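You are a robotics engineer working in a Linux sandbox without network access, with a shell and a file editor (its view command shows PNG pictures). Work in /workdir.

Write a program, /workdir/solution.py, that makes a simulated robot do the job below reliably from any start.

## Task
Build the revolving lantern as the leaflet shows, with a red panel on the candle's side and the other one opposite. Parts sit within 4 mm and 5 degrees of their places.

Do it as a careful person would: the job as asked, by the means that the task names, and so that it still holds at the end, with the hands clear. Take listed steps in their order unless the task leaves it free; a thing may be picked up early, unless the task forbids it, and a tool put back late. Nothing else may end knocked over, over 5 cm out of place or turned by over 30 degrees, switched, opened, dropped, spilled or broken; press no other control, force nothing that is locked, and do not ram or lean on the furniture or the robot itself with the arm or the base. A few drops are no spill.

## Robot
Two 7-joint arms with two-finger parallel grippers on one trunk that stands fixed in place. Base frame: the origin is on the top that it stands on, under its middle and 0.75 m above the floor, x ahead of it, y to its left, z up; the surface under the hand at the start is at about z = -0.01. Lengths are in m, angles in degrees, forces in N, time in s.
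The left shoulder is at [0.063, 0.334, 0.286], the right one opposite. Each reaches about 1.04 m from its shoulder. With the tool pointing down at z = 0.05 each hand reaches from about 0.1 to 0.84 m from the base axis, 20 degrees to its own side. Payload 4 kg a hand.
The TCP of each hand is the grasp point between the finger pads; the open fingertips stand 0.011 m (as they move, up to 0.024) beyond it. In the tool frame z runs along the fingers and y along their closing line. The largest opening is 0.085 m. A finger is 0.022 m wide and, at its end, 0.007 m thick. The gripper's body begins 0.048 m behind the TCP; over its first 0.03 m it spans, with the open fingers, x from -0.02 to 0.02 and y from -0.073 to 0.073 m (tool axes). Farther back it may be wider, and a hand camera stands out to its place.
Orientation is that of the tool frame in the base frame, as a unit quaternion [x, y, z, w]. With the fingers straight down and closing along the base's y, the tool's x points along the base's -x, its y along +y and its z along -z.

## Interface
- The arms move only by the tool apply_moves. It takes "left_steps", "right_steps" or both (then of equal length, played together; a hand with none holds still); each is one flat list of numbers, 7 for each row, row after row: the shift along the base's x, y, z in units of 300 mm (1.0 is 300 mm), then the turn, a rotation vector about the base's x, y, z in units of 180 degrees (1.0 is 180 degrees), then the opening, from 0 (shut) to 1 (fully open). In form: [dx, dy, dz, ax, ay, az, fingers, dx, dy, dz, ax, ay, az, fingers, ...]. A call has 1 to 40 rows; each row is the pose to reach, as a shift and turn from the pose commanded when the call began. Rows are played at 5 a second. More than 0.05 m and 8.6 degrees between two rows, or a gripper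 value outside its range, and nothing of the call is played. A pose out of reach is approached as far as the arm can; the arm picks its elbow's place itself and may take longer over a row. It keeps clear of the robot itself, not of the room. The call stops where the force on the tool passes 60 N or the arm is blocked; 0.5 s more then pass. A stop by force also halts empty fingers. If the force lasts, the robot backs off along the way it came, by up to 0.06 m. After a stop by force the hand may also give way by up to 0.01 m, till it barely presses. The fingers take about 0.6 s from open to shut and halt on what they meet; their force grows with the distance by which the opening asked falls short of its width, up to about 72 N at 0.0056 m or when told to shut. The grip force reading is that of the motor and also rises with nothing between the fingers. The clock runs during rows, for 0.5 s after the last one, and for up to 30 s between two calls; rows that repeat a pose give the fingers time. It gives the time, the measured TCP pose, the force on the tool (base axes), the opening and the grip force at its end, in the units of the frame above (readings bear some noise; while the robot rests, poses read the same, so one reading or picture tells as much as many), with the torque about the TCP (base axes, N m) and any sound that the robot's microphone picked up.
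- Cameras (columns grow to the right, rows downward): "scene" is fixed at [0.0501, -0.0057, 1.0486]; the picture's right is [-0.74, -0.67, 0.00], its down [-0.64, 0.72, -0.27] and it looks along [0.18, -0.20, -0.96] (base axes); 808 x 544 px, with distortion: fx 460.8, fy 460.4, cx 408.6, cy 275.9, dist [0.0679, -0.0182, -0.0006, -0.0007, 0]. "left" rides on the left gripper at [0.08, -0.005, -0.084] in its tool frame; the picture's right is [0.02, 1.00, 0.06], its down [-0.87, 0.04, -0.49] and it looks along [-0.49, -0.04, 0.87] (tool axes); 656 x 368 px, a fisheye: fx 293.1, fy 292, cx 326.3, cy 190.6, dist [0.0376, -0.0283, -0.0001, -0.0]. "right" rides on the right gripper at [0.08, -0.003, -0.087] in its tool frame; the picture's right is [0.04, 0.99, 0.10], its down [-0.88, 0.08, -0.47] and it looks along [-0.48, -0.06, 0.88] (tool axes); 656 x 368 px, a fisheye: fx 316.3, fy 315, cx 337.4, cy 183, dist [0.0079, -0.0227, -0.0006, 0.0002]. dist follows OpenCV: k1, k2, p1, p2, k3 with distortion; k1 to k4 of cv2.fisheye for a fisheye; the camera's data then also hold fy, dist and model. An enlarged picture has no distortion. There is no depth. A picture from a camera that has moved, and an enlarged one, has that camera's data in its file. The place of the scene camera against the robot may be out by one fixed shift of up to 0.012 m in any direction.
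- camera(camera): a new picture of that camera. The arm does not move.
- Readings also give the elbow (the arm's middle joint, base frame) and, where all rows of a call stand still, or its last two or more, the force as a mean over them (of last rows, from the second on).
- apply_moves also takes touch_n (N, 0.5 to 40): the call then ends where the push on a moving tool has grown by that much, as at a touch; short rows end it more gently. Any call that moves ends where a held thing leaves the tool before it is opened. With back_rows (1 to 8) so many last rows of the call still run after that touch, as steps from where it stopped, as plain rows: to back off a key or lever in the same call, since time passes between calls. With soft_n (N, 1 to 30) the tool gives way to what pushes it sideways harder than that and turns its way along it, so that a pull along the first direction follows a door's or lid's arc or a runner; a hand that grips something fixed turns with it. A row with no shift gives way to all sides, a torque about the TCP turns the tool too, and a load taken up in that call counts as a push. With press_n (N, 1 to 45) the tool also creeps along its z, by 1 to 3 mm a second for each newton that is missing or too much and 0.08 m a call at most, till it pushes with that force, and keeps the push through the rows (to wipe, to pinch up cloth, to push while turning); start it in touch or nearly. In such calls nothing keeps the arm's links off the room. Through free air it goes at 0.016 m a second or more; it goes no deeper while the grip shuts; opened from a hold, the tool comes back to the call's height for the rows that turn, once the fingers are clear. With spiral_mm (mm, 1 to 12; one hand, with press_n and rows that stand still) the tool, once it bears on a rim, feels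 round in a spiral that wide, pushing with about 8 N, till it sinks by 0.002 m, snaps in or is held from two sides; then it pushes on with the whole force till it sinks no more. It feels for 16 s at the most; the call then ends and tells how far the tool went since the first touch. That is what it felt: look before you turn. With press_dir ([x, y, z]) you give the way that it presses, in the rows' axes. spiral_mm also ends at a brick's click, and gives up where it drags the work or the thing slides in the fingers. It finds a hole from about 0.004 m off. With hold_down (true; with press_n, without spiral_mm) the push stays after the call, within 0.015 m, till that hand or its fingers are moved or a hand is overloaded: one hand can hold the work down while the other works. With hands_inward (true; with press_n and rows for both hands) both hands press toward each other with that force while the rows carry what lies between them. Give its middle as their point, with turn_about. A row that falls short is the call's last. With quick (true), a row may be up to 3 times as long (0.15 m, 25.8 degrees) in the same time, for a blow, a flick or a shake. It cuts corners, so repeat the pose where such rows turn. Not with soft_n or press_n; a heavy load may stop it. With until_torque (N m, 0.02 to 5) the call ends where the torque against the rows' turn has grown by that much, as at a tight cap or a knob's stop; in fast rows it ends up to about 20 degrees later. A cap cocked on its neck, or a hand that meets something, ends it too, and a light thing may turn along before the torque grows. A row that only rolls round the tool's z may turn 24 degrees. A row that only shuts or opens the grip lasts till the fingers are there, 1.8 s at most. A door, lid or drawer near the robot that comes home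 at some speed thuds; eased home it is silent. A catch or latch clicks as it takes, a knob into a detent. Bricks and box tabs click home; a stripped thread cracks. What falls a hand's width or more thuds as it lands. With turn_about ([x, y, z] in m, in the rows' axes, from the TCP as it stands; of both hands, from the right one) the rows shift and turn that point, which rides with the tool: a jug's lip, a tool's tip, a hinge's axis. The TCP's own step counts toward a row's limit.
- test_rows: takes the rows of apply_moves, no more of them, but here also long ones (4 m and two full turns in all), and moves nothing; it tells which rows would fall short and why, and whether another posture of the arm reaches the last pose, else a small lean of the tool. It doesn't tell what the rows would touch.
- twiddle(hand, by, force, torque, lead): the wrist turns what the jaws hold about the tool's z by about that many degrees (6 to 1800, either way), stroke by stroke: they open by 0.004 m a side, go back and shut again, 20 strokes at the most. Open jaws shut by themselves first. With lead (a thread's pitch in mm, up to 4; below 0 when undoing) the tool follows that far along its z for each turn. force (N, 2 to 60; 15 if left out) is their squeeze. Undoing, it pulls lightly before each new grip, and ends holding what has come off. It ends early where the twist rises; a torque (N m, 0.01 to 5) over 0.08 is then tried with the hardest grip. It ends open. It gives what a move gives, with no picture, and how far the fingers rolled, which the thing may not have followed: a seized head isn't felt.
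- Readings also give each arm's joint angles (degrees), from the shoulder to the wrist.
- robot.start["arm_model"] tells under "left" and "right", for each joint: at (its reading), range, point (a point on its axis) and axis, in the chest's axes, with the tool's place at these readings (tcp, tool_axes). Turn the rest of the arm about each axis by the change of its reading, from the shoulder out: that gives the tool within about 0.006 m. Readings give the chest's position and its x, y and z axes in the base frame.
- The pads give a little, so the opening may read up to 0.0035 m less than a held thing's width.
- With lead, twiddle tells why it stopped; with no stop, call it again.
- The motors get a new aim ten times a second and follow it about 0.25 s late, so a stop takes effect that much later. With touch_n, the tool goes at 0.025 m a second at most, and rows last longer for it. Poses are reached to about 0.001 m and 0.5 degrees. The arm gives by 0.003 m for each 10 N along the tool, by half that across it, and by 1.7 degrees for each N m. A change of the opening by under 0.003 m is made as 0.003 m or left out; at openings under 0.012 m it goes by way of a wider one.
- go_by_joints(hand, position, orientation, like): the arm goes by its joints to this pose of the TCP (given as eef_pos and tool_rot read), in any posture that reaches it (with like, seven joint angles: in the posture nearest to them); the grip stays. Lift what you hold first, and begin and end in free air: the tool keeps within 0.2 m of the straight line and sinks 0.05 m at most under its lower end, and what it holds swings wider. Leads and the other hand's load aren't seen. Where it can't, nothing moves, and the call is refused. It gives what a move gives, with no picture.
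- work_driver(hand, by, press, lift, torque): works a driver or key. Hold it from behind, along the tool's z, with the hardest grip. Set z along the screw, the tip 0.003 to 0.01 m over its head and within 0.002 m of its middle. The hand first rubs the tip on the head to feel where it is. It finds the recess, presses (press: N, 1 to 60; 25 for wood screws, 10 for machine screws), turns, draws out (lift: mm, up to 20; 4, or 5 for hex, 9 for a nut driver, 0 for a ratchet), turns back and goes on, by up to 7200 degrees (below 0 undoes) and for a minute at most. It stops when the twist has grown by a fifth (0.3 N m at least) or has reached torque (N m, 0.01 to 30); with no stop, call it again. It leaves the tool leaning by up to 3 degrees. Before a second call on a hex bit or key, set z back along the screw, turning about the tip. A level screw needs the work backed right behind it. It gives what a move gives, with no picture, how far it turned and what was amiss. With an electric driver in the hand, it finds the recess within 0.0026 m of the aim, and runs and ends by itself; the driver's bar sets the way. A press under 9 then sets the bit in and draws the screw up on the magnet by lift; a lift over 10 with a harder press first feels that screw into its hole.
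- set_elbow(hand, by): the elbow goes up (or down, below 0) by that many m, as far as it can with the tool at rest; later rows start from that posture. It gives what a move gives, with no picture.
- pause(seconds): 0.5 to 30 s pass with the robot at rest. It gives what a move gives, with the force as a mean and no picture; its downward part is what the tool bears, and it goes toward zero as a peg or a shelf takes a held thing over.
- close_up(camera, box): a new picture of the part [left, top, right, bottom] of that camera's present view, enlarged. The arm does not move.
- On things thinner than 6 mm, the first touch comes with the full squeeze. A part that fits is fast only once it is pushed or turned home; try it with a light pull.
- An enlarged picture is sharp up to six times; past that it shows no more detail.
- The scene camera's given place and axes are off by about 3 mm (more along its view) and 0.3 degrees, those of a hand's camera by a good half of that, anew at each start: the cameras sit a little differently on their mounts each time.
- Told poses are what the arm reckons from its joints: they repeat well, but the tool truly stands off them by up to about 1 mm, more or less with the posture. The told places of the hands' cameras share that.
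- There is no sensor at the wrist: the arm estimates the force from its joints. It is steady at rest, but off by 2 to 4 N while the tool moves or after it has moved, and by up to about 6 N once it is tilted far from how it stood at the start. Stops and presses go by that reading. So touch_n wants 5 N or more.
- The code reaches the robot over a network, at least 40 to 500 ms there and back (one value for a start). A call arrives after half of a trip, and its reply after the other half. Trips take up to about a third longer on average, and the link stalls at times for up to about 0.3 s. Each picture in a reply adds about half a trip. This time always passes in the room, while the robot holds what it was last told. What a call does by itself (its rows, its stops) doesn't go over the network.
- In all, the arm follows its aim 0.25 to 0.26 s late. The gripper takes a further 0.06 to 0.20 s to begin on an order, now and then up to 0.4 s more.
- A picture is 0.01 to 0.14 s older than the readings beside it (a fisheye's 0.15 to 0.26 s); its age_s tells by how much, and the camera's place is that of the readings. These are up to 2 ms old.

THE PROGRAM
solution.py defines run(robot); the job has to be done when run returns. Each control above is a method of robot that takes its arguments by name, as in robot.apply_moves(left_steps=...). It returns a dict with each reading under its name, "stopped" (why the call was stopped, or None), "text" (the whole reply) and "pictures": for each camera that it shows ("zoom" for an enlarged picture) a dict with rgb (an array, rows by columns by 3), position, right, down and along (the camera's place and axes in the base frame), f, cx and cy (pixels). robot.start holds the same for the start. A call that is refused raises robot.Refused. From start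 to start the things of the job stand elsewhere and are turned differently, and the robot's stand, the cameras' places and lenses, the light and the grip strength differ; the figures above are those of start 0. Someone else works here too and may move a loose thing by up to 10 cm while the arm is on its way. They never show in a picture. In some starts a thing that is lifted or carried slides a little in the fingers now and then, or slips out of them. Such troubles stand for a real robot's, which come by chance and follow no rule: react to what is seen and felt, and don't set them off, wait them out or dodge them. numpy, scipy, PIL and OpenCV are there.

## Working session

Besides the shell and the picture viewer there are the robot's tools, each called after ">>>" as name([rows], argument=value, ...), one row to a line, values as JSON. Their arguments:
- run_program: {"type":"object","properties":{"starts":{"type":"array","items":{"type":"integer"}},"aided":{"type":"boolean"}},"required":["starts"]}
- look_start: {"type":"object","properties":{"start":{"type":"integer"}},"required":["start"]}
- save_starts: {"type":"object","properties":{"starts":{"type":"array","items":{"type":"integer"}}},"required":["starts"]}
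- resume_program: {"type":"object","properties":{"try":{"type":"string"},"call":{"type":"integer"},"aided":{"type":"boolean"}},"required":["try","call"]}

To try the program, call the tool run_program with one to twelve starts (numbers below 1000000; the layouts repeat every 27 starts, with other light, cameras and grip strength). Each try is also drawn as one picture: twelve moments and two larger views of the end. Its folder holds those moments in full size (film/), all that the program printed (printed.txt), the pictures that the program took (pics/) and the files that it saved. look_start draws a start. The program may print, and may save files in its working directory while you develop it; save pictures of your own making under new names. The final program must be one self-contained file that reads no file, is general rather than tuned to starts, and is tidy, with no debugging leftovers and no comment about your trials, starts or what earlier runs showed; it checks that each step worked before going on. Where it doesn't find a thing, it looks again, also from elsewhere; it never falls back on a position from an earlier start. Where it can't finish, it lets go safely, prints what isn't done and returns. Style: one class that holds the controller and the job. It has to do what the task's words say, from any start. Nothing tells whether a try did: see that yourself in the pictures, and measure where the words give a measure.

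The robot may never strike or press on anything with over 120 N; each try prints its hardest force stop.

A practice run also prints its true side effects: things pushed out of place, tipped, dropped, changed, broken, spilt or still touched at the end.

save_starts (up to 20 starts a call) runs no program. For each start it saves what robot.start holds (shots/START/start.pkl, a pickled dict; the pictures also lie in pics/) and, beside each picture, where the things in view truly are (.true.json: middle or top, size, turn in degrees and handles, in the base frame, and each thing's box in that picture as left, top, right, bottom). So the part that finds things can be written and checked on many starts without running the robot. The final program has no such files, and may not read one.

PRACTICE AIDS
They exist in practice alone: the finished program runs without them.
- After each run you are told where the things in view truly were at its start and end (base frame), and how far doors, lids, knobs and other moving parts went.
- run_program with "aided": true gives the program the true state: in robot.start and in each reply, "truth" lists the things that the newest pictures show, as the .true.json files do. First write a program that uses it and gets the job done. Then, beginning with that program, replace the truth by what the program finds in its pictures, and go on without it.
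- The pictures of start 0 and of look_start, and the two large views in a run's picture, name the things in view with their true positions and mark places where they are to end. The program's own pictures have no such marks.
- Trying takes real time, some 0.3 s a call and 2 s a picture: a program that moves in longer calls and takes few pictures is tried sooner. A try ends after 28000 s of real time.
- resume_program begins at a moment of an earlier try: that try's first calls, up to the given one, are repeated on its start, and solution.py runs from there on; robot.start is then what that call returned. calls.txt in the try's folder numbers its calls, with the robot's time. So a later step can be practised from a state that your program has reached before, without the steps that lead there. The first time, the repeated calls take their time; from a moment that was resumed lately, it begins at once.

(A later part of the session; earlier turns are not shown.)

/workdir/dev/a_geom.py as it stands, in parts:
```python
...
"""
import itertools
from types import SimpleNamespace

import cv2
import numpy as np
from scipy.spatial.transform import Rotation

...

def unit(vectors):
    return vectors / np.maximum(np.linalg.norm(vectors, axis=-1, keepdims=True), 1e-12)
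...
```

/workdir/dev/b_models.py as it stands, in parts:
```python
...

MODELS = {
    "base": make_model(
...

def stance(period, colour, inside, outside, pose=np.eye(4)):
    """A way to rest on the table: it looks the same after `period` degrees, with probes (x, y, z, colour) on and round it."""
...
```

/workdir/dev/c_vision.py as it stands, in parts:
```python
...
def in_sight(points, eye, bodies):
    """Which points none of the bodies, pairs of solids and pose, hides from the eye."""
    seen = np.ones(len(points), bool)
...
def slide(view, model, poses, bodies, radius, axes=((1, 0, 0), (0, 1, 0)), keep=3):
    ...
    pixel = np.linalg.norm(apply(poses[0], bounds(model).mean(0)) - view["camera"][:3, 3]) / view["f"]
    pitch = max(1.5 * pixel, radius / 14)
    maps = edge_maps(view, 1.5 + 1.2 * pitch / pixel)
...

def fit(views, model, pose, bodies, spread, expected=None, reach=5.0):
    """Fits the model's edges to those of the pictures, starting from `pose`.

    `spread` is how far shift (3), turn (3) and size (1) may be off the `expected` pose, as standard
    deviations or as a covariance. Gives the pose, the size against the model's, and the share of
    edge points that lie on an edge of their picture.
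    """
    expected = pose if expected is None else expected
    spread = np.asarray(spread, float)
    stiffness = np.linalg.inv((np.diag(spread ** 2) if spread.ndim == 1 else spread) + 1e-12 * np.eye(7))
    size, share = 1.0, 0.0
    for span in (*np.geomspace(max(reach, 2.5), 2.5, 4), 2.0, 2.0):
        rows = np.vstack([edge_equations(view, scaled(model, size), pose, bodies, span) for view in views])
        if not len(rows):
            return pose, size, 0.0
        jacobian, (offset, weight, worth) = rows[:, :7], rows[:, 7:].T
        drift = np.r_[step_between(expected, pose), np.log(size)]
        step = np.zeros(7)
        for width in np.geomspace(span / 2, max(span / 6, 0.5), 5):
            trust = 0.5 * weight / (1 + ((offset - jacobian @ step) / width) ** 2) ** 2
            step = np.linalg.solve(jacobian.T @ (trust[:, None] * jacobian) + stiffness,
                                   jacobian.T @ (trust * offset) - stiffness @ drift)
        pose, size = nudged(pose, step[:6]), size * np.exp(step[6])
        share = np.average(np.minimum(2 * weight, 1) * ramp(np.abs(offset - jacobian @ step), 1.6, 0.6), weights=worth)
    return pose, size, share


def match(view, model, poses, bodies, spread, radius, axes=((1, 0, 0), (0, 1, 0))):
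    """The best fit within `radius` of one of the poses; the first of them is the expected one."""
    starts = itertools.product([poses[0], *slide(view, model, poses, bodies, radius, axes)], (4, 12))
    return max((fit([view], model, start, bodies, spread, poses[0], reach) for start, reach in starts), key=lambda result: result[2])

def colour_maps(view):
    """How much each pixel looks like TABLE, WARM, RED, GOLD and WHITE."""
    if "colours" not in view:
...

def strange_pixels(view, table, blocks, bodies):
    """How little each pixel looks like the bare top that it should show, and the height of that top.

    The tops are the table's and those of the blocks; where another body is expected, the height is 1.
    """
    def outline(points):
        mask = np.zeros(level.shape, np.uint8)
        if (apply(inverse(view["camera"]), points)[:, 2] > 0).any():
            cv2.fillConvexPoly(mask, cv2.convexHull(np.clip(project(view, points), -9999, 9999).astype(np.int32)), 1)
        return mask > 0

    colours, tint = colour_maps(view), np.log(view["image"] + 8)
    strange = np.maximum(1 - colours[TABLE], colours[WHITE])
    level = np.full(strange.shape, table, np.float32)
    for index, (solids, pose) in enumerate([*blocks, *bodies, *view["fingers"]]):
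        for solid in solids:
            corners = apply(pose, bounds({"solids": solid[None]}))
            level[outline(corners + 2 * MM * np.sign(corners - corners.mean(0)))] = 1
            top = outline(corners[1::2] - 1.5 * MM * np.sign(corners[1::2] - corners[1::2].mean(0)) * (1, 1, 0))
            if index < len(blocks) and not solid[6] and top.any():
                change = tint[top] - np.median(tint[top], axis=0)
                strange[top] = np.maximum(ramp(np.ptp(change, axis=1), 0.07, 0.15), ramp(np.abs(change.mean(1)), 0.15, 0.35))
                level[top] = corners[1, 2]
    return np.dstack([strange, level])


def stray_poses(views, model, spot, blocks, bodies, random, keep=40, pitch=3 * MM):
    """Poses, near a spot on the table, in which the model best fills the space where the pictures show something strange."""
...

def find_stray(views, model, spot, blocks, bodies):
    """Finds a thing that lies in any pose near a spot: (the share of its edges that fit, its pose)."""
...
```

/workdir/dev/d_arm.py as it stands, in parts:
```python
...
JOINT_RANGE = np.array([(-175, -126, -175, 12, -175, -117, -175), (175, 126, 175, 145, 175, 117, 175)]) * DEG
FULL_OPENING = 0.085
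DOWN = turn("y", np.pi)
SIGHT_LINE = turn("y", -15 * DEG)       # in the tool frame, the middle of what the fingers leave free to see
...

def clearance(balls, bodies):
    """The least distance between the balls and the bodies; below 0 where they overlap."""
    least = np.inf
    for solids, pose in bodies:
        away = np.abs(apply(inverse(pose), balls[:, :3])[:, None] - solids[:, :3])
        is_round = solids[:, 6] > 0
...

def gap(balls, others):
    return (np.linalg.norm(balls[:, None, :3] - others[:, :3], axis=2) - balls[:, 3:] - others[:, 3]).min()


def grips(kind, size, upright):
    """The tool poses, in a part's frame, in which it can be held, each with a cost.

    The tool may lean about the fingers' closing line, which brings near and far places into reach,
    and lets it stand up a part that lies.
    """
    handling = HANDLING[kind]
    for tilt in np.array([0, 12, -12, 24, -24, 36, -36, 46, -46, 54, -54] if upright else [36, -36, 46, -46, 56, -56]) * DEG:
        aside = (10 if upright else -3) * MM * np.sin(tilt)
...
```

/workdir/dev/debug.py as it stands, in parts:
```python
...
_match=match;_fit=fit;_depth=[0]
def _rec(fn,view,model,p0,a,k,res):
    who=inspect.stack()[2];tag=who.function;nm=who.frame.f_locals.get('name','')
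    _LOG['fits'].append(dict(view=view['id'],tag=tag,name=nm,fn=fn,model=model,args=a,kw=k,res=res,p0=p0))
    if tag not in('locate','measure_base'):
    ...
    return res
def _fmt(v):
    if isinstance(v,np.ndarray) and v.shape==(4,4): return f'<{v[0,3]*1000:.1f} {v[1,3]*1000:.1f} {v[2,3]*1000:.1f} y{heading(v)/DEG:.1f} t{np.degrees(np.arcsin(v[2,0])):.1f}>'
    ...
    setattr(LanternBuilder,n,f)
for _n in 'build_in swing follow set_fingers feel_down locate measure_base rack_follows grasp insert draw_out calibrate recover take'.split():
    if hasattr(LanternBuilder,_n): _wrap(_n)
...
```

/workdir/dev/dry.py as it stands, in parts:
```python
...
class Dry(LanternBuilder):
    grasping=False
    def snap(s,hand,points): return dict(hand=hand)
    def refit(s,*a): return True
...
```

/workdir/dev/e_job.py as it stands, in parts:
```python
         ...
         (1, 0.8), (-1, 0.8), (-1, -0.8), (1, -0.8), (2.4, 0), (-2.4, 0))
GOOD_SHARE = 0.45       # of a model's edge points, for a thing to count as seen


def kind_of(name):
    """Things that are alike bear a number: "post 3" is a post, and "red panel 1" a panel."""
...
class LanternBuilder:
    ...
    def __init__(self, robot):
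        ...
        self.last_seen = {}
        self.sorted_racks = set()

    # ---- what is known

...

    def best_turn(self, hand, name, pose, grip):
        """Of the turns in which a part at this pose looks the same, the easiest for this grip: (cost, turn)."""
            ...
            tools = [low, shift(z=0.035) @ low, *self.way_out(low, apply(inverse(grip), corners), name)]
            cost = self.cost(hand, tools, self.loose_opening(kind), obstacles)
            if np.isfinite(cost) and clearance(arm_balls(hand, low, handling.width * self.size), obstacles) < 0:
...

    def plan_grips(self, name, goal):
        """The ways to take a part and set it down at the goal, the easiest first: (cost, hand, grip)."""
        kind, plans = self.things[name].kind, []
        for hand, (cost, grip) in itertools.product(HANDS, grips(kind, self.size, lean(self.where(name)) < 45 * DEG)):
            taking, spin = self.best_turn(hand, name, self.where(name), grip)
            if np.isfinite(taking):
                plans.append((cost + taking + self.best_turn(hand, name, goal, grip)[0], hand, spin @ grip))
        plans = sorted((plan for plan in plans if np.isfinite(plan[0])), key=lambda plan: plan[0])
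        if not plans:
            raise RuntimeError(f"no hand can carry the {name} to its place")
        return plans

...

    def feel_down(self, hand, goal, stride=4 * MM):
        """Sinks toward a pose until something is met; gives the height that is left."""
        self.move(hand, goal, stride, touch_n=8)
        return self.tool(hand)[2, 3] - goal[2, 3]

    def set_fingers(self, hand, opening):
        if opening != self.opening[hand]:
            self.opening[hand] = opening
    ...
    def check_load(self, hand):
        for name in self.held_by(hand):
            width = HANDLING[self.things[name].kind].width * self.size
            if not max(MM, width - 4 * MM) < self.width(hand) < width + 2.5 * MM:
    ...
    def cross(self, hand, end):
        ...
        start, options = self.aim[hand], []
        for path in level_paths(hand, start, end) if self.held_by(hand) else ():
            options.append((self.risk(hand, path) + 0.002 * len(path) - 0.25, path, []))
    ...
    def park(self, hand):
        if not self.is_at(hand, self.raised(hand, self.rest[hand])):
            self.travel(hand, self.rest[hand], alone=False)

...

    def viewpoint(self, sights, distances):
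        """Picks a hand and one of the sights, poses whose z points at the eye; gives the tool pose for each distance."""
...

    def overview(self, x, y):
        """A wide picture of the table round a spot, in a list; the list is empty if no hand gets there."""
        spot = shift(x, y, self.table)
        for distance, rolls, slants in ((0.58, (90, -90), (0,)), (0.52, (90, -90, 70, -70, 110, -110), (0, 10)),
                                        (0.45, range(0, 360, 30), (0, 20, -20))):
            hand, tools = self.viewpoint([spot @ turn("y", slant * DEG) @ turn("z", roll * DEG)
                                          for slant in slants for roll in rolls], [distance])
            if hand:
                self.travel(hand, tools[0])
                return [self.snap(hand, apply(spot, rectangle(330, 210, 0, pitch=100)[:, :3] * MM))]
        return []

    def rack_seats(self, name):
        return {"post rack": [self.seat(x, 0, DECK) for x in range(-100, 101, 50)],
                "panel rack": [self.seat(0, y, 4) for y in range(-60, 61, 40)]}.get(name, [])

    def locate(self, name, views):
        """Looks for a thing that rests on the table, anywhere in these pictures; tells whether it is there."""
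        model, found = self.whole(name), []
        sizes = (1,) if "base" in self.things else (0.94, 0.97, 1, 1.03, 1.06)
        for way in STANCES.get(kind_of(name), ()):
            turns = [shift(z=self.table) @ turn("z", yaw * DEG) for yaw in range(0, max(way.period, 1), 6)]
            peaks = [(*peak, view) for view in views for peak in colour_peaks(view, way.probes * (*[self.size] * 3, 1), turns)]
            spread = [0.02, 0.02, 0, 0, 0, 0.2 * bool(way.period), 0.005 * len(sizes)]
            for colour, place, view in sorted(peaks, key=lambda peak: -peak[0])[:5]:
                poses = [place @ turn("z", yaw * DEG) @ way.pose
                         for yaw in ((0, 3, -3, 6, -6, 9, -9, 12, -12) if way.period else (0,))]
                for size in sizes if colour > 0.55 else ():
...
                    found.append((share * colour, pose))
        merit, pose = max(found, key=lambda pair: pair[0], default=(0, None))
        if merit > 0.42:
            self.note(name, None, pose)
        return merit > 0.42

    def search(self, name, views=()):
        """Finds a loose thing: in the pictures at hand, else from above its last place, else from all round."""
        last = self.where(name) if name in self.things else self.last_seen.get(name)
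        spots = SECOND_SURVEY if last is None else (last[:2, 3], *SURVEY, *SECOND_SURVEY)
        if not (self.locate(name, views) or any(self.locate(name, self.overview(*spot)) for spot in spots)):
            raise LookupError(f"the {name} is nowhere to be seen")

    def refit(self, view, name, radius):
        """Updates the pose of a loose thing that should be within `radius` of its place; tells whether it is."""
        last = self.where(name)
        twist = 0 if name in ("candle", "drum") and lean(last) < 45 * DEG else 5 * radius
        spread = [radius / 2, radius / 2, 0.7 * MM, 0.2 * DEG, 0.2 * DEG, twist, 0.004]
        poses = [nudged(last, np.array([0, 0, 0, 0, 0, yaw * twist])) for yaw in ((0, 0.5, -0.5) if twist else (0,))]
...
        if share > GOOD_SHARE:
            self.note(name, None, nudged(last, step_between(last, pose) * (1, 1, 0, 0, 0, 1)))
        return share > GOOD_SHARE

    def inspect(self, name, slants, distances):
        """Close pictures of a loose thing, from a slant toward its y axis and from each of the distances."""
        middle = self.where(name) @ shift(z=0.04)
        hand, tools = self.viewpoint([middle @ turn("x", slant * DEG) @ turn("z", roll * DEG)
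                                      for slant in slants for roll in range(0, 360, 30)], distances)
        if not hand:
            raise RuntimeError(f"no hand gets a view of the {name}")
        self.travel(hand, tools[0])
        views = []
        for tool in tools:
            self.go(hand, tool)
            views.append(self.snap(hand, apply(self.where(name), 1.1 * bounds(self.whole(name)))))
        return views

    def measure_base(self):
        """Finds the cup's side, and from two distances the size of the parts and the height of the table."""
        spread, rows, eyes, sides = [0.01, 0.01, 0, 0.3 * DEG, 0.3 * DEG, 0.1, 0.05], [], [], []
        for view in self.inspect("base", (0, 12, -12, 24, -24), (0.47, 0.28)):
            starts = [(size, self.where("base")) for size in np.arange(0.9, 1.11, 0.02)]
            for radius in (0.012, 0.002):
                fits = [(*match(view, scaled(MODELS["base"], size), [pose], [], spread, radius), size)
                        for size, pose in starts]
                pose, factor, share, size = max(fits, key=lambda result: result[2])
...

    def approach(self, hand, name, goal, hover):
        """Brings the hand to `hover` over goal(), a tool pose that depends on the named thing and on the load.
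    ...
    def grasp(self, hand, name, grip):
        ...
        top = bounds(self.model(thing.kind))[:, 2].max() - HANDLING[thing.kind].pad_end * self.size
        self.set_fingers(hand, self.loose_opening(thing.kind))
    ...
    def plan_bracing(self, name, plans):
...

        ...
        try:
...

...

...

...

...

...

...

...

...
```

View /workdir/tmp/a.png

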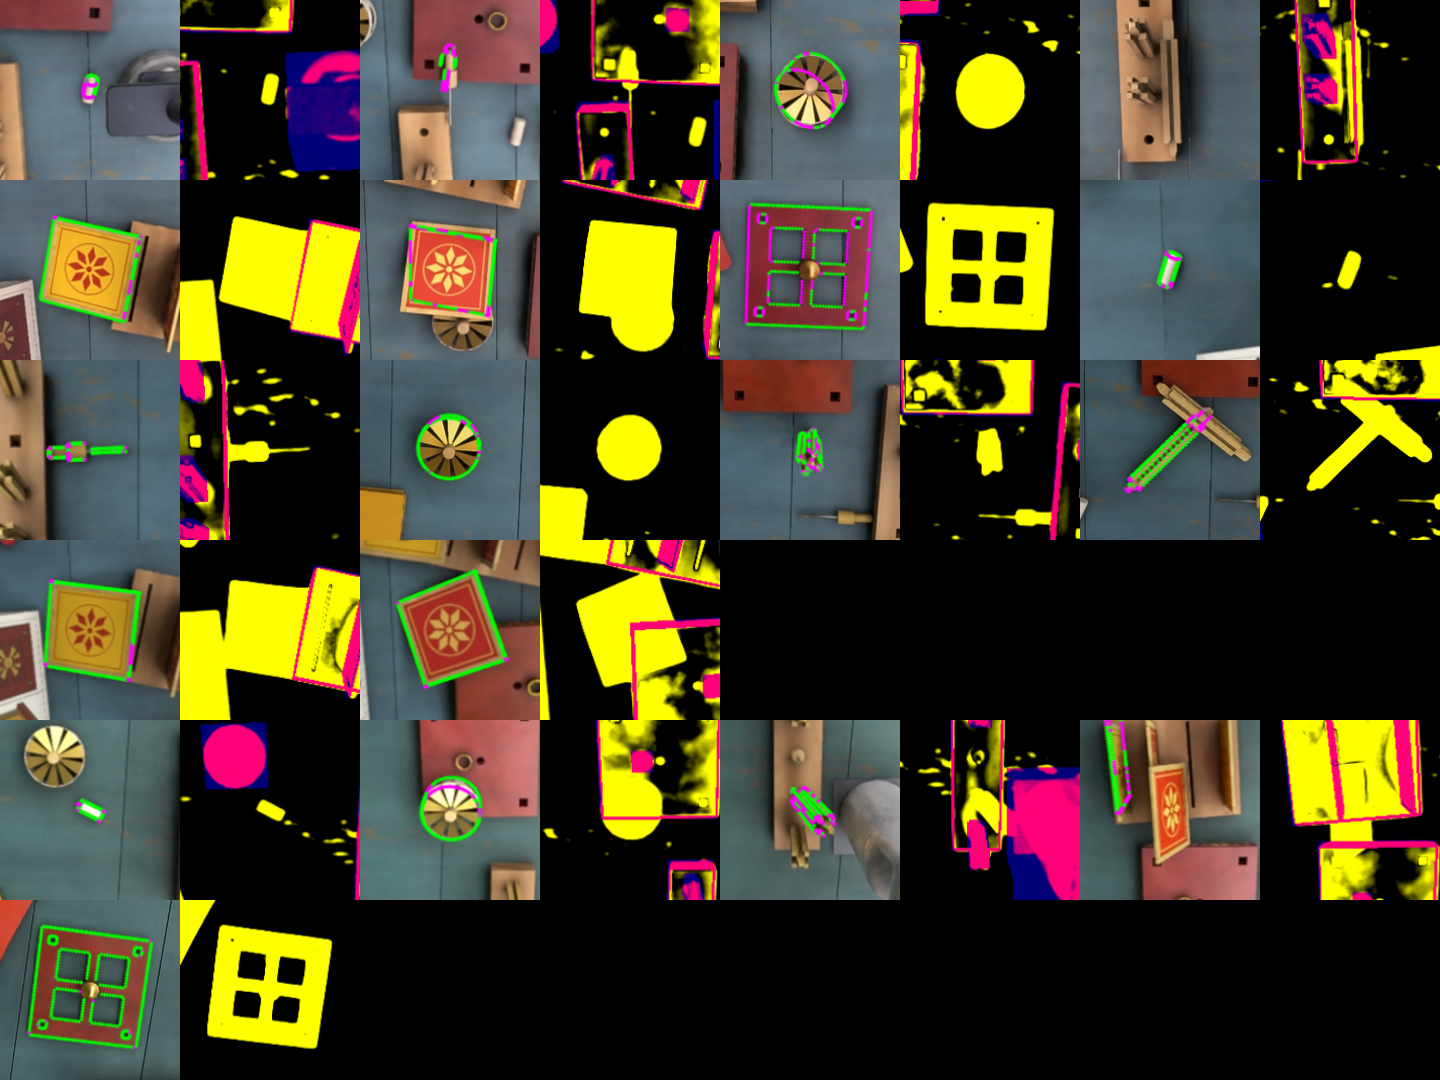

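```bash
cd /workdir && python3 - <<'E'
exec(open('tmp/ed.py').read())
# ---- vision
sub('a_geom.py','from scipy.spatial.transform','from scipy.linalg import block_diag\nfrom scipy.spatial.transform')
sub('a_geom.py','import itertools\n','import itertools\nfrom contextlib import contextmanager, suppress\n')
func('c_vision.py','fit','''
def fit(views, model, pose, bodies, spread, expected=None, reach=5.0):
    """Fits the model's edges to those of the pictures, starting from `pose`.

    `spread` is how far shift (3), turn (3) and size (1) may be off the `expected` pose, as standard
    deviations or as a covariance; several pictures may also disagree a little about the place. Gives the
    pose, the size against the model's, and the share of edge points that lie on an edge of their picture.
    """
    expected = pose if expected is None else expected
    spread = np.asarray(spread, float)
    size, share, asides = 1.0, 0.0, np.zeros((len(views), 3))
    covariance = block_diag(np.diag(spread ** 2) if spread.ndim == 1 else spread,
                            np.eye(asides.size) * (0.5 * MM) ** 2 * (len(views) > 1))
    stiffness = np.linalg.inv(covariance + 1e-12 * np.eye(len(covariance)))
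    for span in (*np.geomspace(max(reach, 2.5), 2.5, 4), 2.0, 2.0):
        tables = [edge_equations(view, scaled(model, size), shift(*aside) @ pose, bodies, span)
                  for view, aside in zip(views, asides)]
        rows = np.vstack(tables)
        if not len(rows):
            return pose, size, 0.0
        jacobian, (offset, weight, worth) = np.c_[rows[:, :7], block_diag(*(table[:, :3] for table in tables))], rows[:, 7:].T
        drift = np.r_[step_between(expected, pose), np.log(size), asides.ravel()]
        step = np.zeros_like(drift)
        for width in np.geomspace(span / 2, max(span / 6, 0.5), 5):
            trust = 0.5 * weight / (1 + ((offset - jacobian @ step) / width) ** 2) ** 2
            step = np.linalg.solve(jacobian.T @ (trust[:, None] * jacobian) + stiffness,
                                   jacobian.T @ (trust * offset) - stiffness @ drift)
        pose, size, asides = nudged(pose, step[:6]), size * np.exp(step[6]), asides + step[7:].reshape(-1, 3)
        share = np.average(np.minimum(2 * weight, 1) * ramp(np.abs(offset - jacobian @ step), 1.6, 0.6), weights=worth)
    return pose, size, share
''')
func('c_vision.py','strange_pixels','''
def strange_pixels(view, table, blocks, bodies):
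    """How little each pixel looks like the bare top that it should show, and the height of that top.

    The tops are the table's and those of the blocks; where another body is expected, the height is 1.
    """
    def paint(corners, margin, label):
        corners = corners + margin * np.sign(corners - corners.mean(0)) * (1, 1, 0)
        if (apply(inverse(view["camera"]), corners)[:, 2] > 0).any():
            cv2.fillConvexPoly(labels, cv2.convexHull(np.clip(project(view, corners), -9999, 9999).astype(np.int32)), label)

    labels = np.ones(view["image"].shape[:2], np.uint8)
    for index, (solids, pose) in enumerate([*blocks, *bodies, *view["fingers"]]):
        for solid in solids:
            corners = apply(pose, bounds({"solids": solid[None]}))
            paint(corners, 2 * MM, 0)
            if index < len(blocks) and not solid[6]:
                paint(corners[1::2], -2 * MM, index + 2)
    colours, tint = colour_maps(view), np.log(view["image"] + 8)
    strange = np.maximum(1 - colours[TABLE], colours[WHITE])
    for top in (labels == label for label in np.unique(labels) if label > 1):
        usual = np.median(tint[top], axis=0)
        change, leeway = tint[top] - usual, 0.15 * np.ptp(usual) ** 2 + 0.03
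        strange[top] = np.maximum(ramp(np.ptp(change, axis=1), leeway, 2 * leeway), ramp(np.abs(change.mean(1)), 0.25, 0.5))
    heights = np.array([1, table, *(table + solids[0, 2] + solids[0, 5] for solids, _ in blocks)], np.float32)
    return np.dstack([strange, heights[labels]])
''')
func('c_vision.py','find_stray','''
def unrest(model, pose, table, bodies):
    """How far a thing at this pose is from resting: 0 if it does, more if it floats, is sunk in or would tip."""
    points = apply(pose, model["edges"][:, :3])
    radii = np.abs(model["edges"][:, 6])
    over_table = points[:, 2] - radii * np.sin(lean(pose)) - table
    room = np.minimum(over_table, distances(points, bodies) - radii)
    feet = cv2.convexHull((points[room < max(room.min(), 0) + 3 * MM, :2] / MM).astype(np.float32))
    overhang = -cv2.pointPolygonTest(feet, (points[:, :2].mean(0) / MM).tolist(), True) * MM
    return (ramp(room.min(), 3 * MM, 0.015) + ramp(over_table.min(), -3 * MM, -0.01) + ramp((room < -2 * MM).mean(), 0.1, 0.5)
            + 0.25 * ramp(overhang, 2 * MM, 6 * MM))


def find_stray(views, model, spot, blocks, bodies, guesses=()):
    """Finds a thing that has fallen near a spot on the table: (how well it fits the pictures, its pose)."""
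    random, middle, screens = np.random.default_rng(0), shift(*bounds(model).mean(0)), [*blocks, *bodies]
    poses, best = [*guesses, *stray_poses(views, model, spot, blocks, bodies, random)], (0.0, shift(*spot))
    for step in (3 * MM, 3 * MM, 2 * MM, 0):
        for start in poses:
            pose, _, share = fit(views, model, start, screens, [0.01] * 3 + [0.2] * 3 + [0], reach=random.uniform(5, 20))
            if share > best[0]:
                seen = sum(len(edges_in_view(view, model, pose, screens)[0]) for view in views)
                whole = sum(len(visible_edges(model, pose, view["camera"][:3, 3])[0]) for view in views)
                merit = share * min(1, 0.3 + seen / whole) - 0.3 * unrest(model, pose, spot[2], screens)
                best = max(best, (merit, pose), key=lambda pair: pair[0])
        poses = [nudged(best[1] @ middle @ turn(axis, angle * DEG), random.normal(size=6) * step * (1, 1, 1, 12, 12, 12))
                 @ inverse(middle) for axis, angle in (("z", 0), ("x", 180), ("z", 30), ("z", -30), ("y", 180), ("y", 90)) * 4]
    return best
''')
sub('c_vision.py','pitch = max(1.5 * pixel, radius / 14)','pitch = np.clip(radius / 14, 1.5 * pixel, max(1.5 * pixel, 2.5 * MM))')
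func('d_arm.py','clearance','''
def clearance(balls, bodies):
    """The least distance between the balls and the bodies; below 0 where they overlap."""
    return (distances(balls[:, :3], bodies) - balls[:, 3]).min()
''')
sub('b_models.py','''MODELS = {''','''def distances(points, bodies):
    """How far each point is from the nearest of the bodies, pairs of solids and pose; below 0 inside one."""
    least = np.full(len(points), np.inf)
    for solids, pose in bodies:
        away = np.abs(apply(inverse(pose), points)[:, None] - solids[:, :3])
        is_round = solids[:, 6] > 0
        away[:, is_round, 0], away[:, is_round, 1] = np.hypot(away[:, is_round, 0], away[:, is_round, 1]), 0
        away -= solids[:, 3:6]
        least = np.minimum(least, (np.linalg.norm(np.maximum(away, 0), axis=2) + np.minimum(away.max(2), 0)).min(1))
    return least


MODELS = {''')
sub('c_vision.py','none of the bodies, pairs of solids and pose, hides','none of the bodies hides')
s=open('dev/b_models.py').read()
s=s[:s.index('def stance(')]+'''def colouring(period, colour, inside, outside):
    """How a thing looks on the table: the same after `period` degrees, with probes (x, y, z, colour) on and round it."""
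    probes = [np.c_[edge[:, :3] * MM, np.full(len(edge), shade)] for shade, edges in ((colour, inside), (TABLE, outside))
              for edge in edges]
    return period, np.vstack(probes)


COLOURINGS = {
    "base": colouring(90, RED, [rectangle(68, 68, DECK, pitch=30), rectangle(36, 36, DECK, pitch=24)],
                      [rectangle(92, 92, 14, pitch=36)]),
    "post rack": colouring(180, WARM, [rectangle(118, 23, DECK, pitch=22)],
                           [rectangle(140, 45, 14, pitch=40), *(line((x, -30, DECK), (x, 30, DECK), 10) for x in (-142, 142))]),
    "panel rack": colouring(180, WARM, [rectangle(59, 73, 24, pitch=22)], [rectangle(80, 95, 12, pitch=28)]),
    "crown": colouring(90, RED, [rectangle(59, 59, 8, pitch=20)],
                       [rectangle(84, 84, 4, pitch=40), *(rectangle(8, 8, 4, 28 * i, 28 * j, 16) for i, j in QUADRANTS)]),
    "drum": colouring(0, GOLD, [circle(28, 33, pitch=10), circle(16, 33, pitch=10)], [circle(54, 16, pitch=18)]),
    "candle": colouring(0, WHITE, [circle(3.5, 32, pitch=2.7)], [circle(15, 26, pitch=9), circle(26, 16, pitch=14)]),
}


'''
open('dev/b_models.py','w').write(s)
open('dev/d_arm.py','a').write('''def side_grips(kind, size):
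    """The tool poses, in a slim part's frame, that take it across its lower half and leave its top to the other hand."""
    width, heights = SIDE_HOLDS.get(kind, (0, ()))
    for height, side, tilt in itertools.product(heights, (1, -1), np.array([0, 12, -12, 24, -24]) * DEG):
        depth = (width / 2 * size - 2.5 - 11 * abs(np.sin(tilt))) * MM
        if depth > 1.5 * MM:
            yield 8 * tilt ** 2, (shift(z=height * MM * size) @ turn("y", side * np.pi / 2 + tilt)
                                  @ shift(z=depth - fingertips(width * MM * size)))


def scoops(size):
    """The ways to get a pad under a raised edge of a panel that lies with its y up, and to tip it up about the edge across.

    Gives, in the panel's frame, the tool's pose under the edge, the tipped panel's pose, and the grip on it.
    """
    half_x, half_y, half_z = MODELS["panel"]["solids"][0, 3:6] * size
    for edge, along, roll, angle, depth in itertools.product((0, 90, -90), range(-36, 37, 12), (0, 180), (20, 30, 40, 50), (10, 16)):
        half = half_x if edge else half_z
        near = shift(z=half_z) @ turn("y", edge * DEG) @ shift(along * MM, 0, -half)
        grip, tip = shift(z=depth * MM - fingertips(0)) @ turn("z", roll * DEG), turn("x", angle * DEG)
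        under = near @ shift(y=-half_y) @ tip @ shift(y=SCOOP_OPENING / 2 - 1.5 * MM) @ grip
        tipped = near @ shift(z=2 * half + 0.012 * np.sin(angle * DEG)) @ tip @ shift(z=-2 * half) @ inverse(near)
        yield (angle / 40) ** 2 + 30 / depth, under, tipped, near @ grip


''')
sub('d_arm.py','FULL_OPENING = 0.085\n','FULL_OPENING, SCOOP_OPENING = 0.085, 0.034\n')
sub('b_models.py','''TABLE, WARM,''','''# Where a slim part that has fallen over can be taken from the side (mm): its width there, and heights on it.
SIDE_HOLDS = {"candle": (14, (-1.5,)), "spindle": (16, (9,)), "post": (18, (14, 34, 54))}

TABLE, WARM,''')
sub('a_geom.py','''def unit(''','''def upright(pose):
    return lean(pose) < 3 * DEG


def unit(''')
sub('d_arm.py','def grips(kind, size, upright):','def grips(kind, size, standing):')
sub('d_arm.py','if upright else','if standing else',2)

# ---- job
J='e_job.py'
sub(J,'''        self.sorted_racks = set()
''','''        self.sorted_racks = set()
        self.steady_hand = None
''')
method('note','''
    def note(self, name, holder, pose, side_width=None):
        """`side_width` is the gripped width of a part that is not held by its top."""
        self.things[name] = SimpleNamespace(kind=kind_of(name), holder=holder, pose=pose, first_pose=pose, side_width=side_width)
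''')
method('cost','''
    def free_hands(self):
        return [hand for hand in HANDS if hand != self.steady_hand]

    def cost(self, hand, tools, opening, obstacles, other_arm=None):
        """How awkward these tool poses are for the arm; infinite if it can't take one of them."""
        total, other = sum(strain(hand, tool) for tool in tools), OTHER[hand]
        if np.isinf(total):
            return total
        if other_arm is None:
            other_arm = arm_balls(other, (self.aim if other == self.steady_hand else self.rest)[other], self.width(other))
        for tool in tools:
            balls = arm_balls(hand, tool, opening)
            room = min(clearance(balls, obstacles), gap(balls, other_arm))
            if room < 0:
                return np.inf
            total += 8 * ramp(room, 0.025, 0) ** 2 + 30 * max(0.0, -clearance(balls, [BACK]))
        return total / len(tools)
''')
func('d_arm.py','gap','''
def gap(balls, others):
    """The room between the balls of two arms, less a margin that grows with their size."""
    return (np.linalg.norm(balls[:, None, :3] - others[:, :3], axis=2) - 1.15 * (balls[:, 3:] + others[:, 3])).min()


def backed_off(tool, part, distance):
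    """Where the tool comes from: straight above a part that is upright, else from along its own axis."""
    return shift(z=distance) @ tool if upright(part) else tool @ shift(z=-distance)
''')
method('best_turn','''
    def best_turn(self, hand, name, pose, grip, side_width=None):
        """Of the turns in which a part at this pose looks the same, the easiest for this grip: (cost, turn)."""
        kind, obstacles, options = kind_of(name), self.obstacles(name), []
        corners, width = bounds(self.model(kind)), side_width or self.top_width(name)
        for angle in np.linspace(0, 2 * np.pi, HANDLING[kind].symmetry, endpoint=False):
            low = pose @ turn("z", angle) @ grip
            hover = backed_off(low, pose, 0.035)
            cost = self.cost(hand, [low, hover, *self.way_out(hover, apply(inverse(grip), corners), name)], width + PLAY, obstacles)
            if np.isfinite(cost):
                unseen = 1 - in_sight(apply(pose, corners), (hover @ self.mount[hand])[:3, 3], obstacles).mean()
                way = np.abs(posture(hand, low) - posture(hand, self.aim[hand])).max()
                cost += 0.2 * self.cost(hand, [low], width, obstacles) + 4 * unseen ** 3 + 0.06 * way + 10 * low[2, 1] ** 2
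            options.append((cost, angle))
        cost, angle = min(options)
        return cost, turn("z", angle)
''')
method('loose_opening','''
    def top_width(self, name):
        return HANDLING[kind_of(name)].width * self.size
''')
method('plan_grips','''
    def plan_grips(self, name, goal):
        """The ways to take a part by its top and set it down at the goal, the easiest first: (cost, hand, grip)."""
        pose, plans = self.where(name), []
        standing = lean(pose) < 60 * DEG or self.things[name].holder
        for hand, (cost, grip) in itertools.product(self.free_hands(), grips(kind_of(name), self.size, standing)):
            taking, spin = self.best_turn(hand, name, pose, grip)
            if np.isfinite(taking):
                plans.append((cost + taking + self.best_turn(hand, name, goal, grip)[0], hand, spin @ grip))
        return sorted((plan for plan in plans if np.isfinite(plan[0])), key=lambda plan: plan[0])
''')
sub(J,'''def kind_of(name):''','''def cheapest(options, trouble):
    """Of the options, which begin with their cost, the rest of the cheapest one."""
    cost, *rest = min(options, key=lambda option: option[0], default=[np.inf])
    if np.isinf(cost):
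        raise RuntimeError(trouble)
    return rest


def kind_of(name):''')
sub(J,'GOOD_SHARE = 0.45','PLAY = 0.016            # how much wider than a part the fingers open for it\nGOOD_SHARE = 0.45')
sub(J,'width = HANDLING[self.things[name].kind].width * self.size','width = self.things[name].side_width or self.top_width(name)')
method('feel_down','''
    def feel_down(self, hand, goal, stride=4 * MM):
        """Sinks toward a pose until something is met; gives the way that is left."""
        direction = unit((goal - self.aim[hand])[:3, 3])
        self.move(hand, goal, stride, touch_n=8)
        return (goal - self.tool(hand))[:3, 3] @ direction
''')
method('travel','''
    def travel(self, hand, goal):
        """Goes up into free air and across to above the goal; unless it is kept steady, the other arm first makes room."""
        if not self.steady_hand:
            self.park(OTHER[hand])
        for pose in self.way_out(self.aim[hand], self.load(hand)):
            self.go(hand, pose)
        end = self.raised(hand, goal)
        if not self.is_at(hand, end):
            self.cross(hand, end)
        self.go(hand, end)

    @contextmanager
    def keeping_steady(self, hand):
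        before, self.steady_hand = self.steady_hand, hand
        try:
            yield
        finally:
            self.steady_hand = before
''')
sub(J,'''            self.travel(hand, self.rest[hand], alone=False)''','''            with self.keeping_steady(OTHER[hand]):
                self.travel(hand, self.rest[hand])''')
sub(J,'''for path in level_paths(hand, start, end) if self.held_by(hand) else ():''','''for path in level_paths(hand, start, end) if self.held_by(hand) or self.held_by(OTHER[hand]) else ():''')
method('viewpoint','''
    def look(self, sights, distances, points):
        """Pictures of the points from the handiest of the sights, poses whose z points at the eye, at each distance."""
        options, obstacles = [], self.obstacles(*self.free_hands())
        for hand, (rank, sight) in itertools.product(self.free_hands(), enumerate(sights)):
            eye = shift(*self.mount[hand][:3, 3]) @ SIGHT_LINE
            tools = [self.raised(hand, sight @ DOWN @ shift(z=-distance) @ inverse(eye)) for distance in distances]
            way = np.abs(posture(hand, tools[0]) - posture(hand, self.aim[hand])).max()
            bother = 0.1 * way + 0.2 * self.is_at(hand, self.rest[hand]) + len(self.held_by(hand)) + 0.01 * rank
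            options.append((self.cost(hand, tools, self.width(hand), obstacles) + bother, hand, tools))
        hand, tools = cheapest(options, "no hand gets a view")
        self.travel(hand, tools[0])
        views = []
        for tool in tools:
            self.go(hand, tool)
            views.append(self.snap(hand, points))
        return views
''')
method('overview','''
    def overview(self, x, y):
        """A wide picture of the table round a spot, in a list; the list is empty if no hand gets there."""
        spot = shift(x, y, self.table)
        for distance, rolls, slants in ((0.58, (90, -90), (0,)), (0.52, (90, -90, 70, -70, 110, -110), (0, 10)),
                                        (0.45, ROLLS, (0, 20, -20))):
            with suppress(RuntimeError):
                return self.look([spot @ turn("y", slant * DEG) @ turn("z", roll * DEG) for slant in slants for roll in rolls],
                                 [distance], apply(spot, rectangle(330, 210, 0, pitch=100)[:, :3] * MM))
        return []

    def look_round(self, middle, distance, points):
        """Slanted pictures of the points from three sides, as far as a hand gets there."""
        views = []
        for side in (100, 0, -100):
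            with suppress(RuntimeError):
                views += self.look([shift(*middle) @ turn("z", (side + aside) * DEG) @ turn("y", slant * DEG) @ turn("z", roll * DEG)
                                    for slant in (24, 12, 0) for aside in (0, 25, -25) for roll in ROLLS], [distance], points)
        return views
''')
method('inspect','''
    def inspect(self, name, slants, distances):
        """Close pictures of a loose thing, from a slant toward its y axis and from each of the distances."""
        middle = self.where(name) @ shift(z=0.04)
        return self.look([middle @ turn("x", slant * DEG) @ turn("z", roll * DEG) for slant in slants for roll in ROLLS],
                         distances, apply(self.where(name), 1.1 * bounds(self.whole(name))))
''')
sub(J,'PECKS = ','ROLLS = range(0, 360, 30)\nPECKS = ')
method('locate','''
    def locate(self, name, views):
        """Looks for a thing that stands on the table, anywhere in these pictures; tells whether it is there."""
        (period, probes), model, found = COLOURINGS[name], self.whole(name), []
        sizes = (1,) if "base" in self.things else (0.94, 0.97, 1, 1.03, 1.06)
        last = turn("z", heading(self.where(name)) if name in self.things else 0)
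        turns = [shift(z=self.table) @ last @ turn("z", yaw * DEG) for yaw in range(-period // 2, period // 2 + 1, 6)]
        peaks = [(*peak, view) for view in views for peak in colour_peaks(view, probes * (*[self.size] * 3, 1), turns)]
        spread = [0.02, 0.02, 0, 0, 0, 0.2 * bool(period), 0.005 * len(sizes)]
        for colour, place, view in sorted(peaks, key=lambda peak: -peak[0])[:5]:
            poses = [place @ turn("z", yaw * DEG) for yaw in ((0, 3, -3, 6, -6, 9, -9, 12, -12) if period else (0,))]
            for size in sizes if colour > 0.55 else ():
                pose, _, share = match(view, scaled(model, size), poses, [], spread, 0.02)
                found.append((share * colour, pose))
        merit, pose = max(found, key=lambda pair: pair[0], default=(0, None))
        if merit > 0.42:
            self.note(name, None, pose)
        return merit > 0.42
''')
method('search','''
    def search(self, name, views=()):
        """Finds a loose thing that stands: in the pictures at hand, else from above its last place, else from all round."""
        if name in self.things:
            views = self.overview(*self.where(name)[:2, 3])
            if self.held_by(name) and any(self.refit(view, name, 0.12) for view in views):
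                return
        if not (self.locate(name, views) or any(self.locate(name, self.overview(*spot)) for spot in SECOND_SURVEY)):
            raise RuntimeError(f"the {name} is nowhere to be seen")

    def search_fallen(self, name):
        """Finds a part in whatever pose it has come to rest, beginning where it was last seen."""
        model, last, blocks = self.model(kind_of(name)), self.last_seen[name], ("base", "post rack", "panel rack")
        bodies = dict(zip(self.things, self.bodies()))
        blocks, bodies = [bodies.pop(block) for block in blocks], [*bodies.values(), STAND]
        middle = shift(*bounds(model).mean(0))
        for hand in HANDS:
            self.park(hand)
            self.set_fingers(hand, FULL_OPENING)
        for x, y in (last[:2, 3], *sorted(SECOND_SURVEY, key=lambda spot: np.linalg.norm(spot - last[:2, 3]))):
            spot = np.array([x, y, self.table])
            views = self.look_round(spot, 0.42, spot + circle(160, 20, pitch=80)[:, :3] * MM)
            merit, pose = find_stray(views, model, spot, blocks, bodies) if len(views) > 1 else (0, None)
            if merit > 0.35:
                spot[:2] = (pose @ middle)[:2, 3]
                views = self.look_round((pose @ middle)[:3, 3], 0.3, apply(pose @ middle, 1.4 * (bounds(model) - middle[:3, 3])))
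                merit, pose = find_stray(views, model, spot, blocks, bodies, [pose] * 4) if len(views) > 1 else (0, None)
            if merit > GOOD_SHARE:
                ways = [pose, pose @ middle @ turn("y", np.pi) @ inverse(middle)] if kind_of(name) == "panel" else [pose]
                pose = min(ways, key=lambda way: np.linalg.norm((way - last)[:2, 3]) + 1.5 * way[2, 3])
                self.note(name, None, shift(*pose[:3, 3]) @ turn("z", heading(pose)) if upright(pose) else pose)
                return
        raise RuntimeError(f"the {name} is nowhere to be seen")

    def find_again(self, name):
        """Deals with a loose thing that is not where it was."""
        trouble = f"the {name} is not where it was"
        if kind_of(name) in HANDLING:
            self.lose(name, trouble)
        self.search(name)
        raise RuntimeError(trouble)
''')
method('refit','''
    def refit(self, view, name, radius):
        """Updates the pose of a loose thing that should be within `radius` of its place; tells whether it is."""
        last = self.where(name)
        tipped = not upright(last)
        twist = 0 if name in ("candle", "drum") and not tipped else 5 * radius
        spread = [radius / 2, radius / 2, 0.7 * MM, *[(1.5 if tipped else 0.2) * DEG] * 2, twist, 0.004]
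        count = int(np.ceil(twist / (4.5 * DEG)))
        poses = [nudged(last, np.array([0, 0, 0, 0, 0, yaw])) for yaw in sorted(np.linspace(-twist, twist, 2 * count + 1) / 2, key=abs)]
        pose, _, share = match(view, self.whole(name), poses, self.bodies(name), spread, radius)
        if share > GOOD_SHARE:
            self.note(name, None, nudged(last, step_between(last, pose) * (1, 1, tipped, tipped, tipped, 1)))
        return share > GOOD_SHARE
''')
method('approach','''
    def approach(self, hand, name, goal):
        """Brings the hand to goal(), a tool pose that depends on the named thing and on the load.

        Both are looked at from free air and again from close by; gives the last picture.
        """
        self.travel(hand, self.vantage(hand, name, goal()))
        for radius in (0.015, 0.003):
            view = self.snap_things(hand, name, *self.held_by(hand))
            for part in self.held_by(hand):
                self.fit_held(view, part)
            if not self.refit(view, name, radius):
                self.find_again(name)
            for pose in self.way_out(goal(), self.load(hand))[::-1] if radius > 0.01 else ():
                self.go(hand, pose)
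            self.go(hand, goal())
        return view
''')
method('grasp','''
    def shut_on(self, hand, name, pose, side_width=None):
        """Shuts the fingers on a part at this pose; if they don't get it, opens them again."""
        width = side_width or self.top_width(name)
        self.set_fingers(hand, 0.0)
        if abs(self.width(hand) - width) > 2 * MM:
            self.set_fingers(hand, max(width, self.width(hand)) + PLAY)
            self.lose(name, f"the fingers did not shut on the {name} as they should")
        self.note(name, hand, inverse(self.aim[hand]) @ pose, side_width)

    def reach(self, hand, name, tool):
        """Moves the open fingers round a part."""
        start = self.aim[hand]
        if self.feel_down(hand, tool) > 2.5 * MM:
            self.go(hand, start)
            raise RuntimeError(f"the fingers met something on the way to the {name}")

    def grasp(self, hand, name, grip, side_width=None):
        """Takes hold of a part where it is."""
        thing = self.things[name]
        top = bounds(self.model(thing.kind))[:, 2].max() - HANDLING[thing.kind].pad_end * self.size
        self.set_fingers(hand, (side_width or self.top_width(name)) + PLAY)
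        view = self.approach(hand, thing.holder or name, lambda: backed_off(self.where(name) @ grip, self.where(name), top + 0.015))
        pose = self.fit_seated(view, name) if thing.holder else self.where(name)
        self.go(hand, backed_off(pose @ grip, self.where(name), top + 0.008))
        self.reach(hand, name, pose @ grip)
        self.shut_on(hand, name, pose, side_width)

    def grasp_from_side(self, name):
        kind, options = kind_of(name), []
        width = SIDE_HOLDS.get(kind, [0])[0] * MM * self.size
        for hand, (cost, grip) in itertools.product(HANDS, side_grips(kind, self.size)):
            taking, spin = self.best_turn(hand, name, self.where(name), grip, width)
            options.append((cost + taking, hand, spin @ grip))
        hand, grip = cheapest(options, f"no hand gets at the {name}")
        self.grasp(hand, name, grip, width)

    def scoop(self, name):
        """Takes a panel that lies aslant on something: tips it up by a raised edge and shuts the fingers on that edge."""
        if self.where(name)[2, 1] < 0:
            self.note(name, None, self.where(name) @ turn("z", np.pi))
        pose, obstacles, options = self.where(name), self.obstacles(name), []
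        for hand, (cost, under, tipped, grip) in itertools.product(HANDS, scoops(self.size)):
            tools = [pose @ under, pose @ under @ shift(z=-0.04), pose @ tipped @ grip, shift(z=0.2) @ pose @ tipped @ grip]
            options.append((cost + self.cost(hand, tools, SCOOP_OPENING, obstacles) + grip[2, 0], hand, under, tipped, grip))
        hand, under, tipped, grip = cheapest(options, f"no finger gets under the {name}")
        self.set_fingers(hand, SCOOP_OPENING)
        self.approach(hand, name, lambda: self.where(name) @ under @ shift(z=-0.035))
        pose = self.where(name)
        self.reach(hand, name, pose @ under)
        self.go(hand, pose @ tipped @ grip, 4 * MM)
        self.set_fingers(hand, 0.0)
        self.go(hand, shift(z=0.02) @ self.aim[hand], 6 * MM)
        self.shut_on(hand, name, self.aim[hand] @ inverse(grip), self.top_width(name))

    def plan_offer(self, name, goal):
        """A pose in mid-air for the hand that holds a part from the side, such that the other hand gets at the part's top."""
        thing, obstacles, options = self.things[name], self.obstacles(name), []
        giver, taker = thing.holder, OTHER[thing.holder]
        plans = [(cost + self.best_turn(taker, name, goal, grip)[0], grip) for cost, grip in grips(thing.kind, self.size, True)]
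        spins = np.linspace(0, 2 * np.pi, min(4, HANDLING[thing.kind].symmetry), endpoint=False)
        for (cost, grip), spin in itertools.product(sorted(plans, key=lambda plan: plan[0])[:7], spins):
            meeting = thing.pose @ turn("z", spin) @ grip
            leftward, up = SIDES[giver] * unit(meeting[:3, 2] - (0, 0, 1)), -unit(meeting[:3, 2] + (1e-6, 0, 1))
            vee = block_diag([np.cross(leftward, up), leftward, up], 1)
            for x, pitch, yaw in itertools.product((0.32, 0.42), (0, -25), (0, 25, -25)):
                tool = shift(x, 0, self.table + 0.33) @ turn("z", yaw * DEG) @ turn("y", pitch * DEG) @ vee
                effort = self.cost(taker, [tool @ meeting, tool @ meeting @ shift(z=-0.08)], self.top_width(name) + PLAY, obstacles,
                                   arm_balls(giver, tool, thing.side_width + PLAY))
                options.append((cost + effort + self.cost(giver, [tool, tool @ shift(z=-0.08)], thing.side_width, obstacles), tool))
        return cheapest(options, f"the hands can't pass the {name} between them")[0]

    def hand_over(self, name, goal):
        """Passes a part that is held from the side to the other hand, which first looks how it sits."""
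        thing = self.things[name]
        giver, taker = thing.holder, OTHER[thing.holder]
        self.travel(giver, self.plan_offer(name, goal))
        self.set_fingers(taker, self.top_width(name) + PLAY)
        with self.keeping_steady(giver):
            tool, model = self.aim[giver], self.model(thing.kind)
            corners = apply(self.where(name), bounds(model))
            sights = [shift(*corners.mean(0)) @ turn("z", side * DEG) @ turn("y", slant * DEG) @ turn("z", roll * DEG)
                      for slant in (65, 45) for side in ROLLS for roll in ROLLS[::3]]
            sights = [sight for sight in sights if abs(sight[:3, 2] @ tool[:3, 1]) > 0.6
                      and in_sight(corners, apply(sight, (0, 0, 0.28)), [(finger_solids(self.width(giver)), tool)]).mean() > 0.45]
            view, = self.look(sights, [0.28], 1.4 * corners - 0.4 * corners.mean(0))
            spread = block_diag(*[tool[:3, :3]] * 2, 1) * (8 * MM, MM, 8 * MM, DEG, 8 * DEG, DEG, 0.003)
            pads = tool @ shift(z=0.015)
            poses = [pads @ turn("y", angle * DEG) @ inverse(pads) @ self.where(name) for angle in sorted(range(-24, 25, 2), key=abs)]
            pose, _, share = match(view, model, poses, [], spread @ spread.T, 0.02, tool[:3, ::2].T)
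            if share < GOOD_SHARE:
                raise RuntimeError(f"the {name} is not seen in the {giver} hand")
            thing.pose = inverse(tool) @ pose
            _, grip = cheapest(self.plan_grips(name, goal), f"the {taker} hand does not get at the {name}")
            self.travel(taker, backed_off(pose @ grip, pose, 0.08))
            self.reach(taker, name, pose @ grip)
            self.shut_on(taker, name, pose)
        self.set_fingers(giver, thing.side_width + PLAY)
        self.go(giver, tool @ shift(z=-0.08), 0.01)
''')
sub(J,'''        cost, hand, grip, brace = min(options, key=lambda option: option[0])
        if np.isinf(cost):
            raise RuntimeError("the two hands find no room at the post rack")
        return hand, grip, brace
''','''        return cheapest(options, "the two hands find no room at the post rack")
''')
sub(J,'product(spots, range(0, 360, 30),','product(spots, ROLLS,')
sub(J,'''        self.travel(helper, brace @ shift(z=-0.24), alone=False)
''','''        with self.keeping_steady(hand):
            self.travel(helper, brace @ shift(z=-0.24))
''')
method('take','''
    def take(self, name, goal):
        """Picks a part up; if it can be done, so that it can be set down at the goal."""
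        source, pose = self.things[name], self.where(name)
        lying = abs(pose[2, 1]) > 0.8 if source.kind == "panel" else source.kind in SIDE_HOLDS and lean(pose) > 60 * DEG
        plans = [] if lying else self.plan_grips(name, goal)
        if plans:
            _, hand, grip = plans[0]
            self.grasp(hand, name, grip)
            if source.holder == "post rack" and self.rack_follows(hand, source.pose):
                self.set_fingers(hand, self.top_width(name) + PLAY)
                self.things[name] = source
                hand, grip, brace = self.plan_bracing(name, plans)
                self.grasp(hand, name, grip)
                self.draw_out(hand, name, brace)
        elif source.holder:
            raise RuntimeError(f"no hand can carry the {name} to its place")
        elif source.kind == "panel":
            self.scoop(name)
        else:
            self.grasp_from_side(name)
        hand = self.things[name].holder
        self.go(hand, shift(*0.025 * (pose if lean(pose) < 40 * DEG else np.eye(4))[:3, 2]) @ self.aim[hand], 6 * MM)
''')
sub(J,'self.approach(hand, holder, goal, handling.entry * self.size + 0.012)','self.approach(hand, holder, lambda: shift(z=handling.entry * self.size + 0.012) @ goal())')
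sub(J,'self.set_fingers(hand, self.loose_opening(thing.kind))','self.set_fingers(hand, self.top_width(name) + PLAY)')
sub(J,'''                self.search(holder)
                raise RuntimeError(f"the {holder} was not where it had been")
''','''                self.find_again(holder)
''')
sub(J,'''                self.last_seen[name] = last_seen
        self.search(name)''','''                self.last_seen[name] = last_seen
        self.search_fallen(name)''')
method('persist','''
    def persist(self, action, remedy=None, tries=8):
        """Does an action; where it did not work, applies the remedy and does it again."""
        for attempt in range(1, tries + 1):
            try:
                return action()
            except RuntimeError as trouble:
                if attempt == tries:
                    raise
                print(f"{trouble}; trying again")
                if remedy:
                    remedy()
''')
method('build_in','''
    def build_in(self, name, seat):
        home = self.things[name]

        def carry():
            if name not in self.things:
                self.recover(name, [(home.holder, home.pose), ("base", seat)][not home.holder:])
            if self.things[name].holder not in (*HANDS, "base"):
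                self.take(name, self.where("base") @ seat)
            if self.things[name].side_width:
                self.hand_over(name, self.where("base") @ seat)
            if self.things[name].holder != "base":
                self.insert(self.things[name].holder, name, "base", seat)

        self.persist(carry)
''')
# ---- debug
sub('debug.py',"def _rec(fn,view,model,p0,a,k,res):\n","def _rec(fn,view,model,p0,a,k,res):\n    view=view[0] if isinstance(view,list) else view\n")
sub('debug.py',"def _fmt(v):",'''_find=find_stray
def find_stray(views,*a):
    _depth[0]+=1;r=_find(views,*a);_depth[0]-=1;nm=inspect.stack()[1].frame.f_locals['name'];c=apply(r[1],bounds(a[0]).mean(0))
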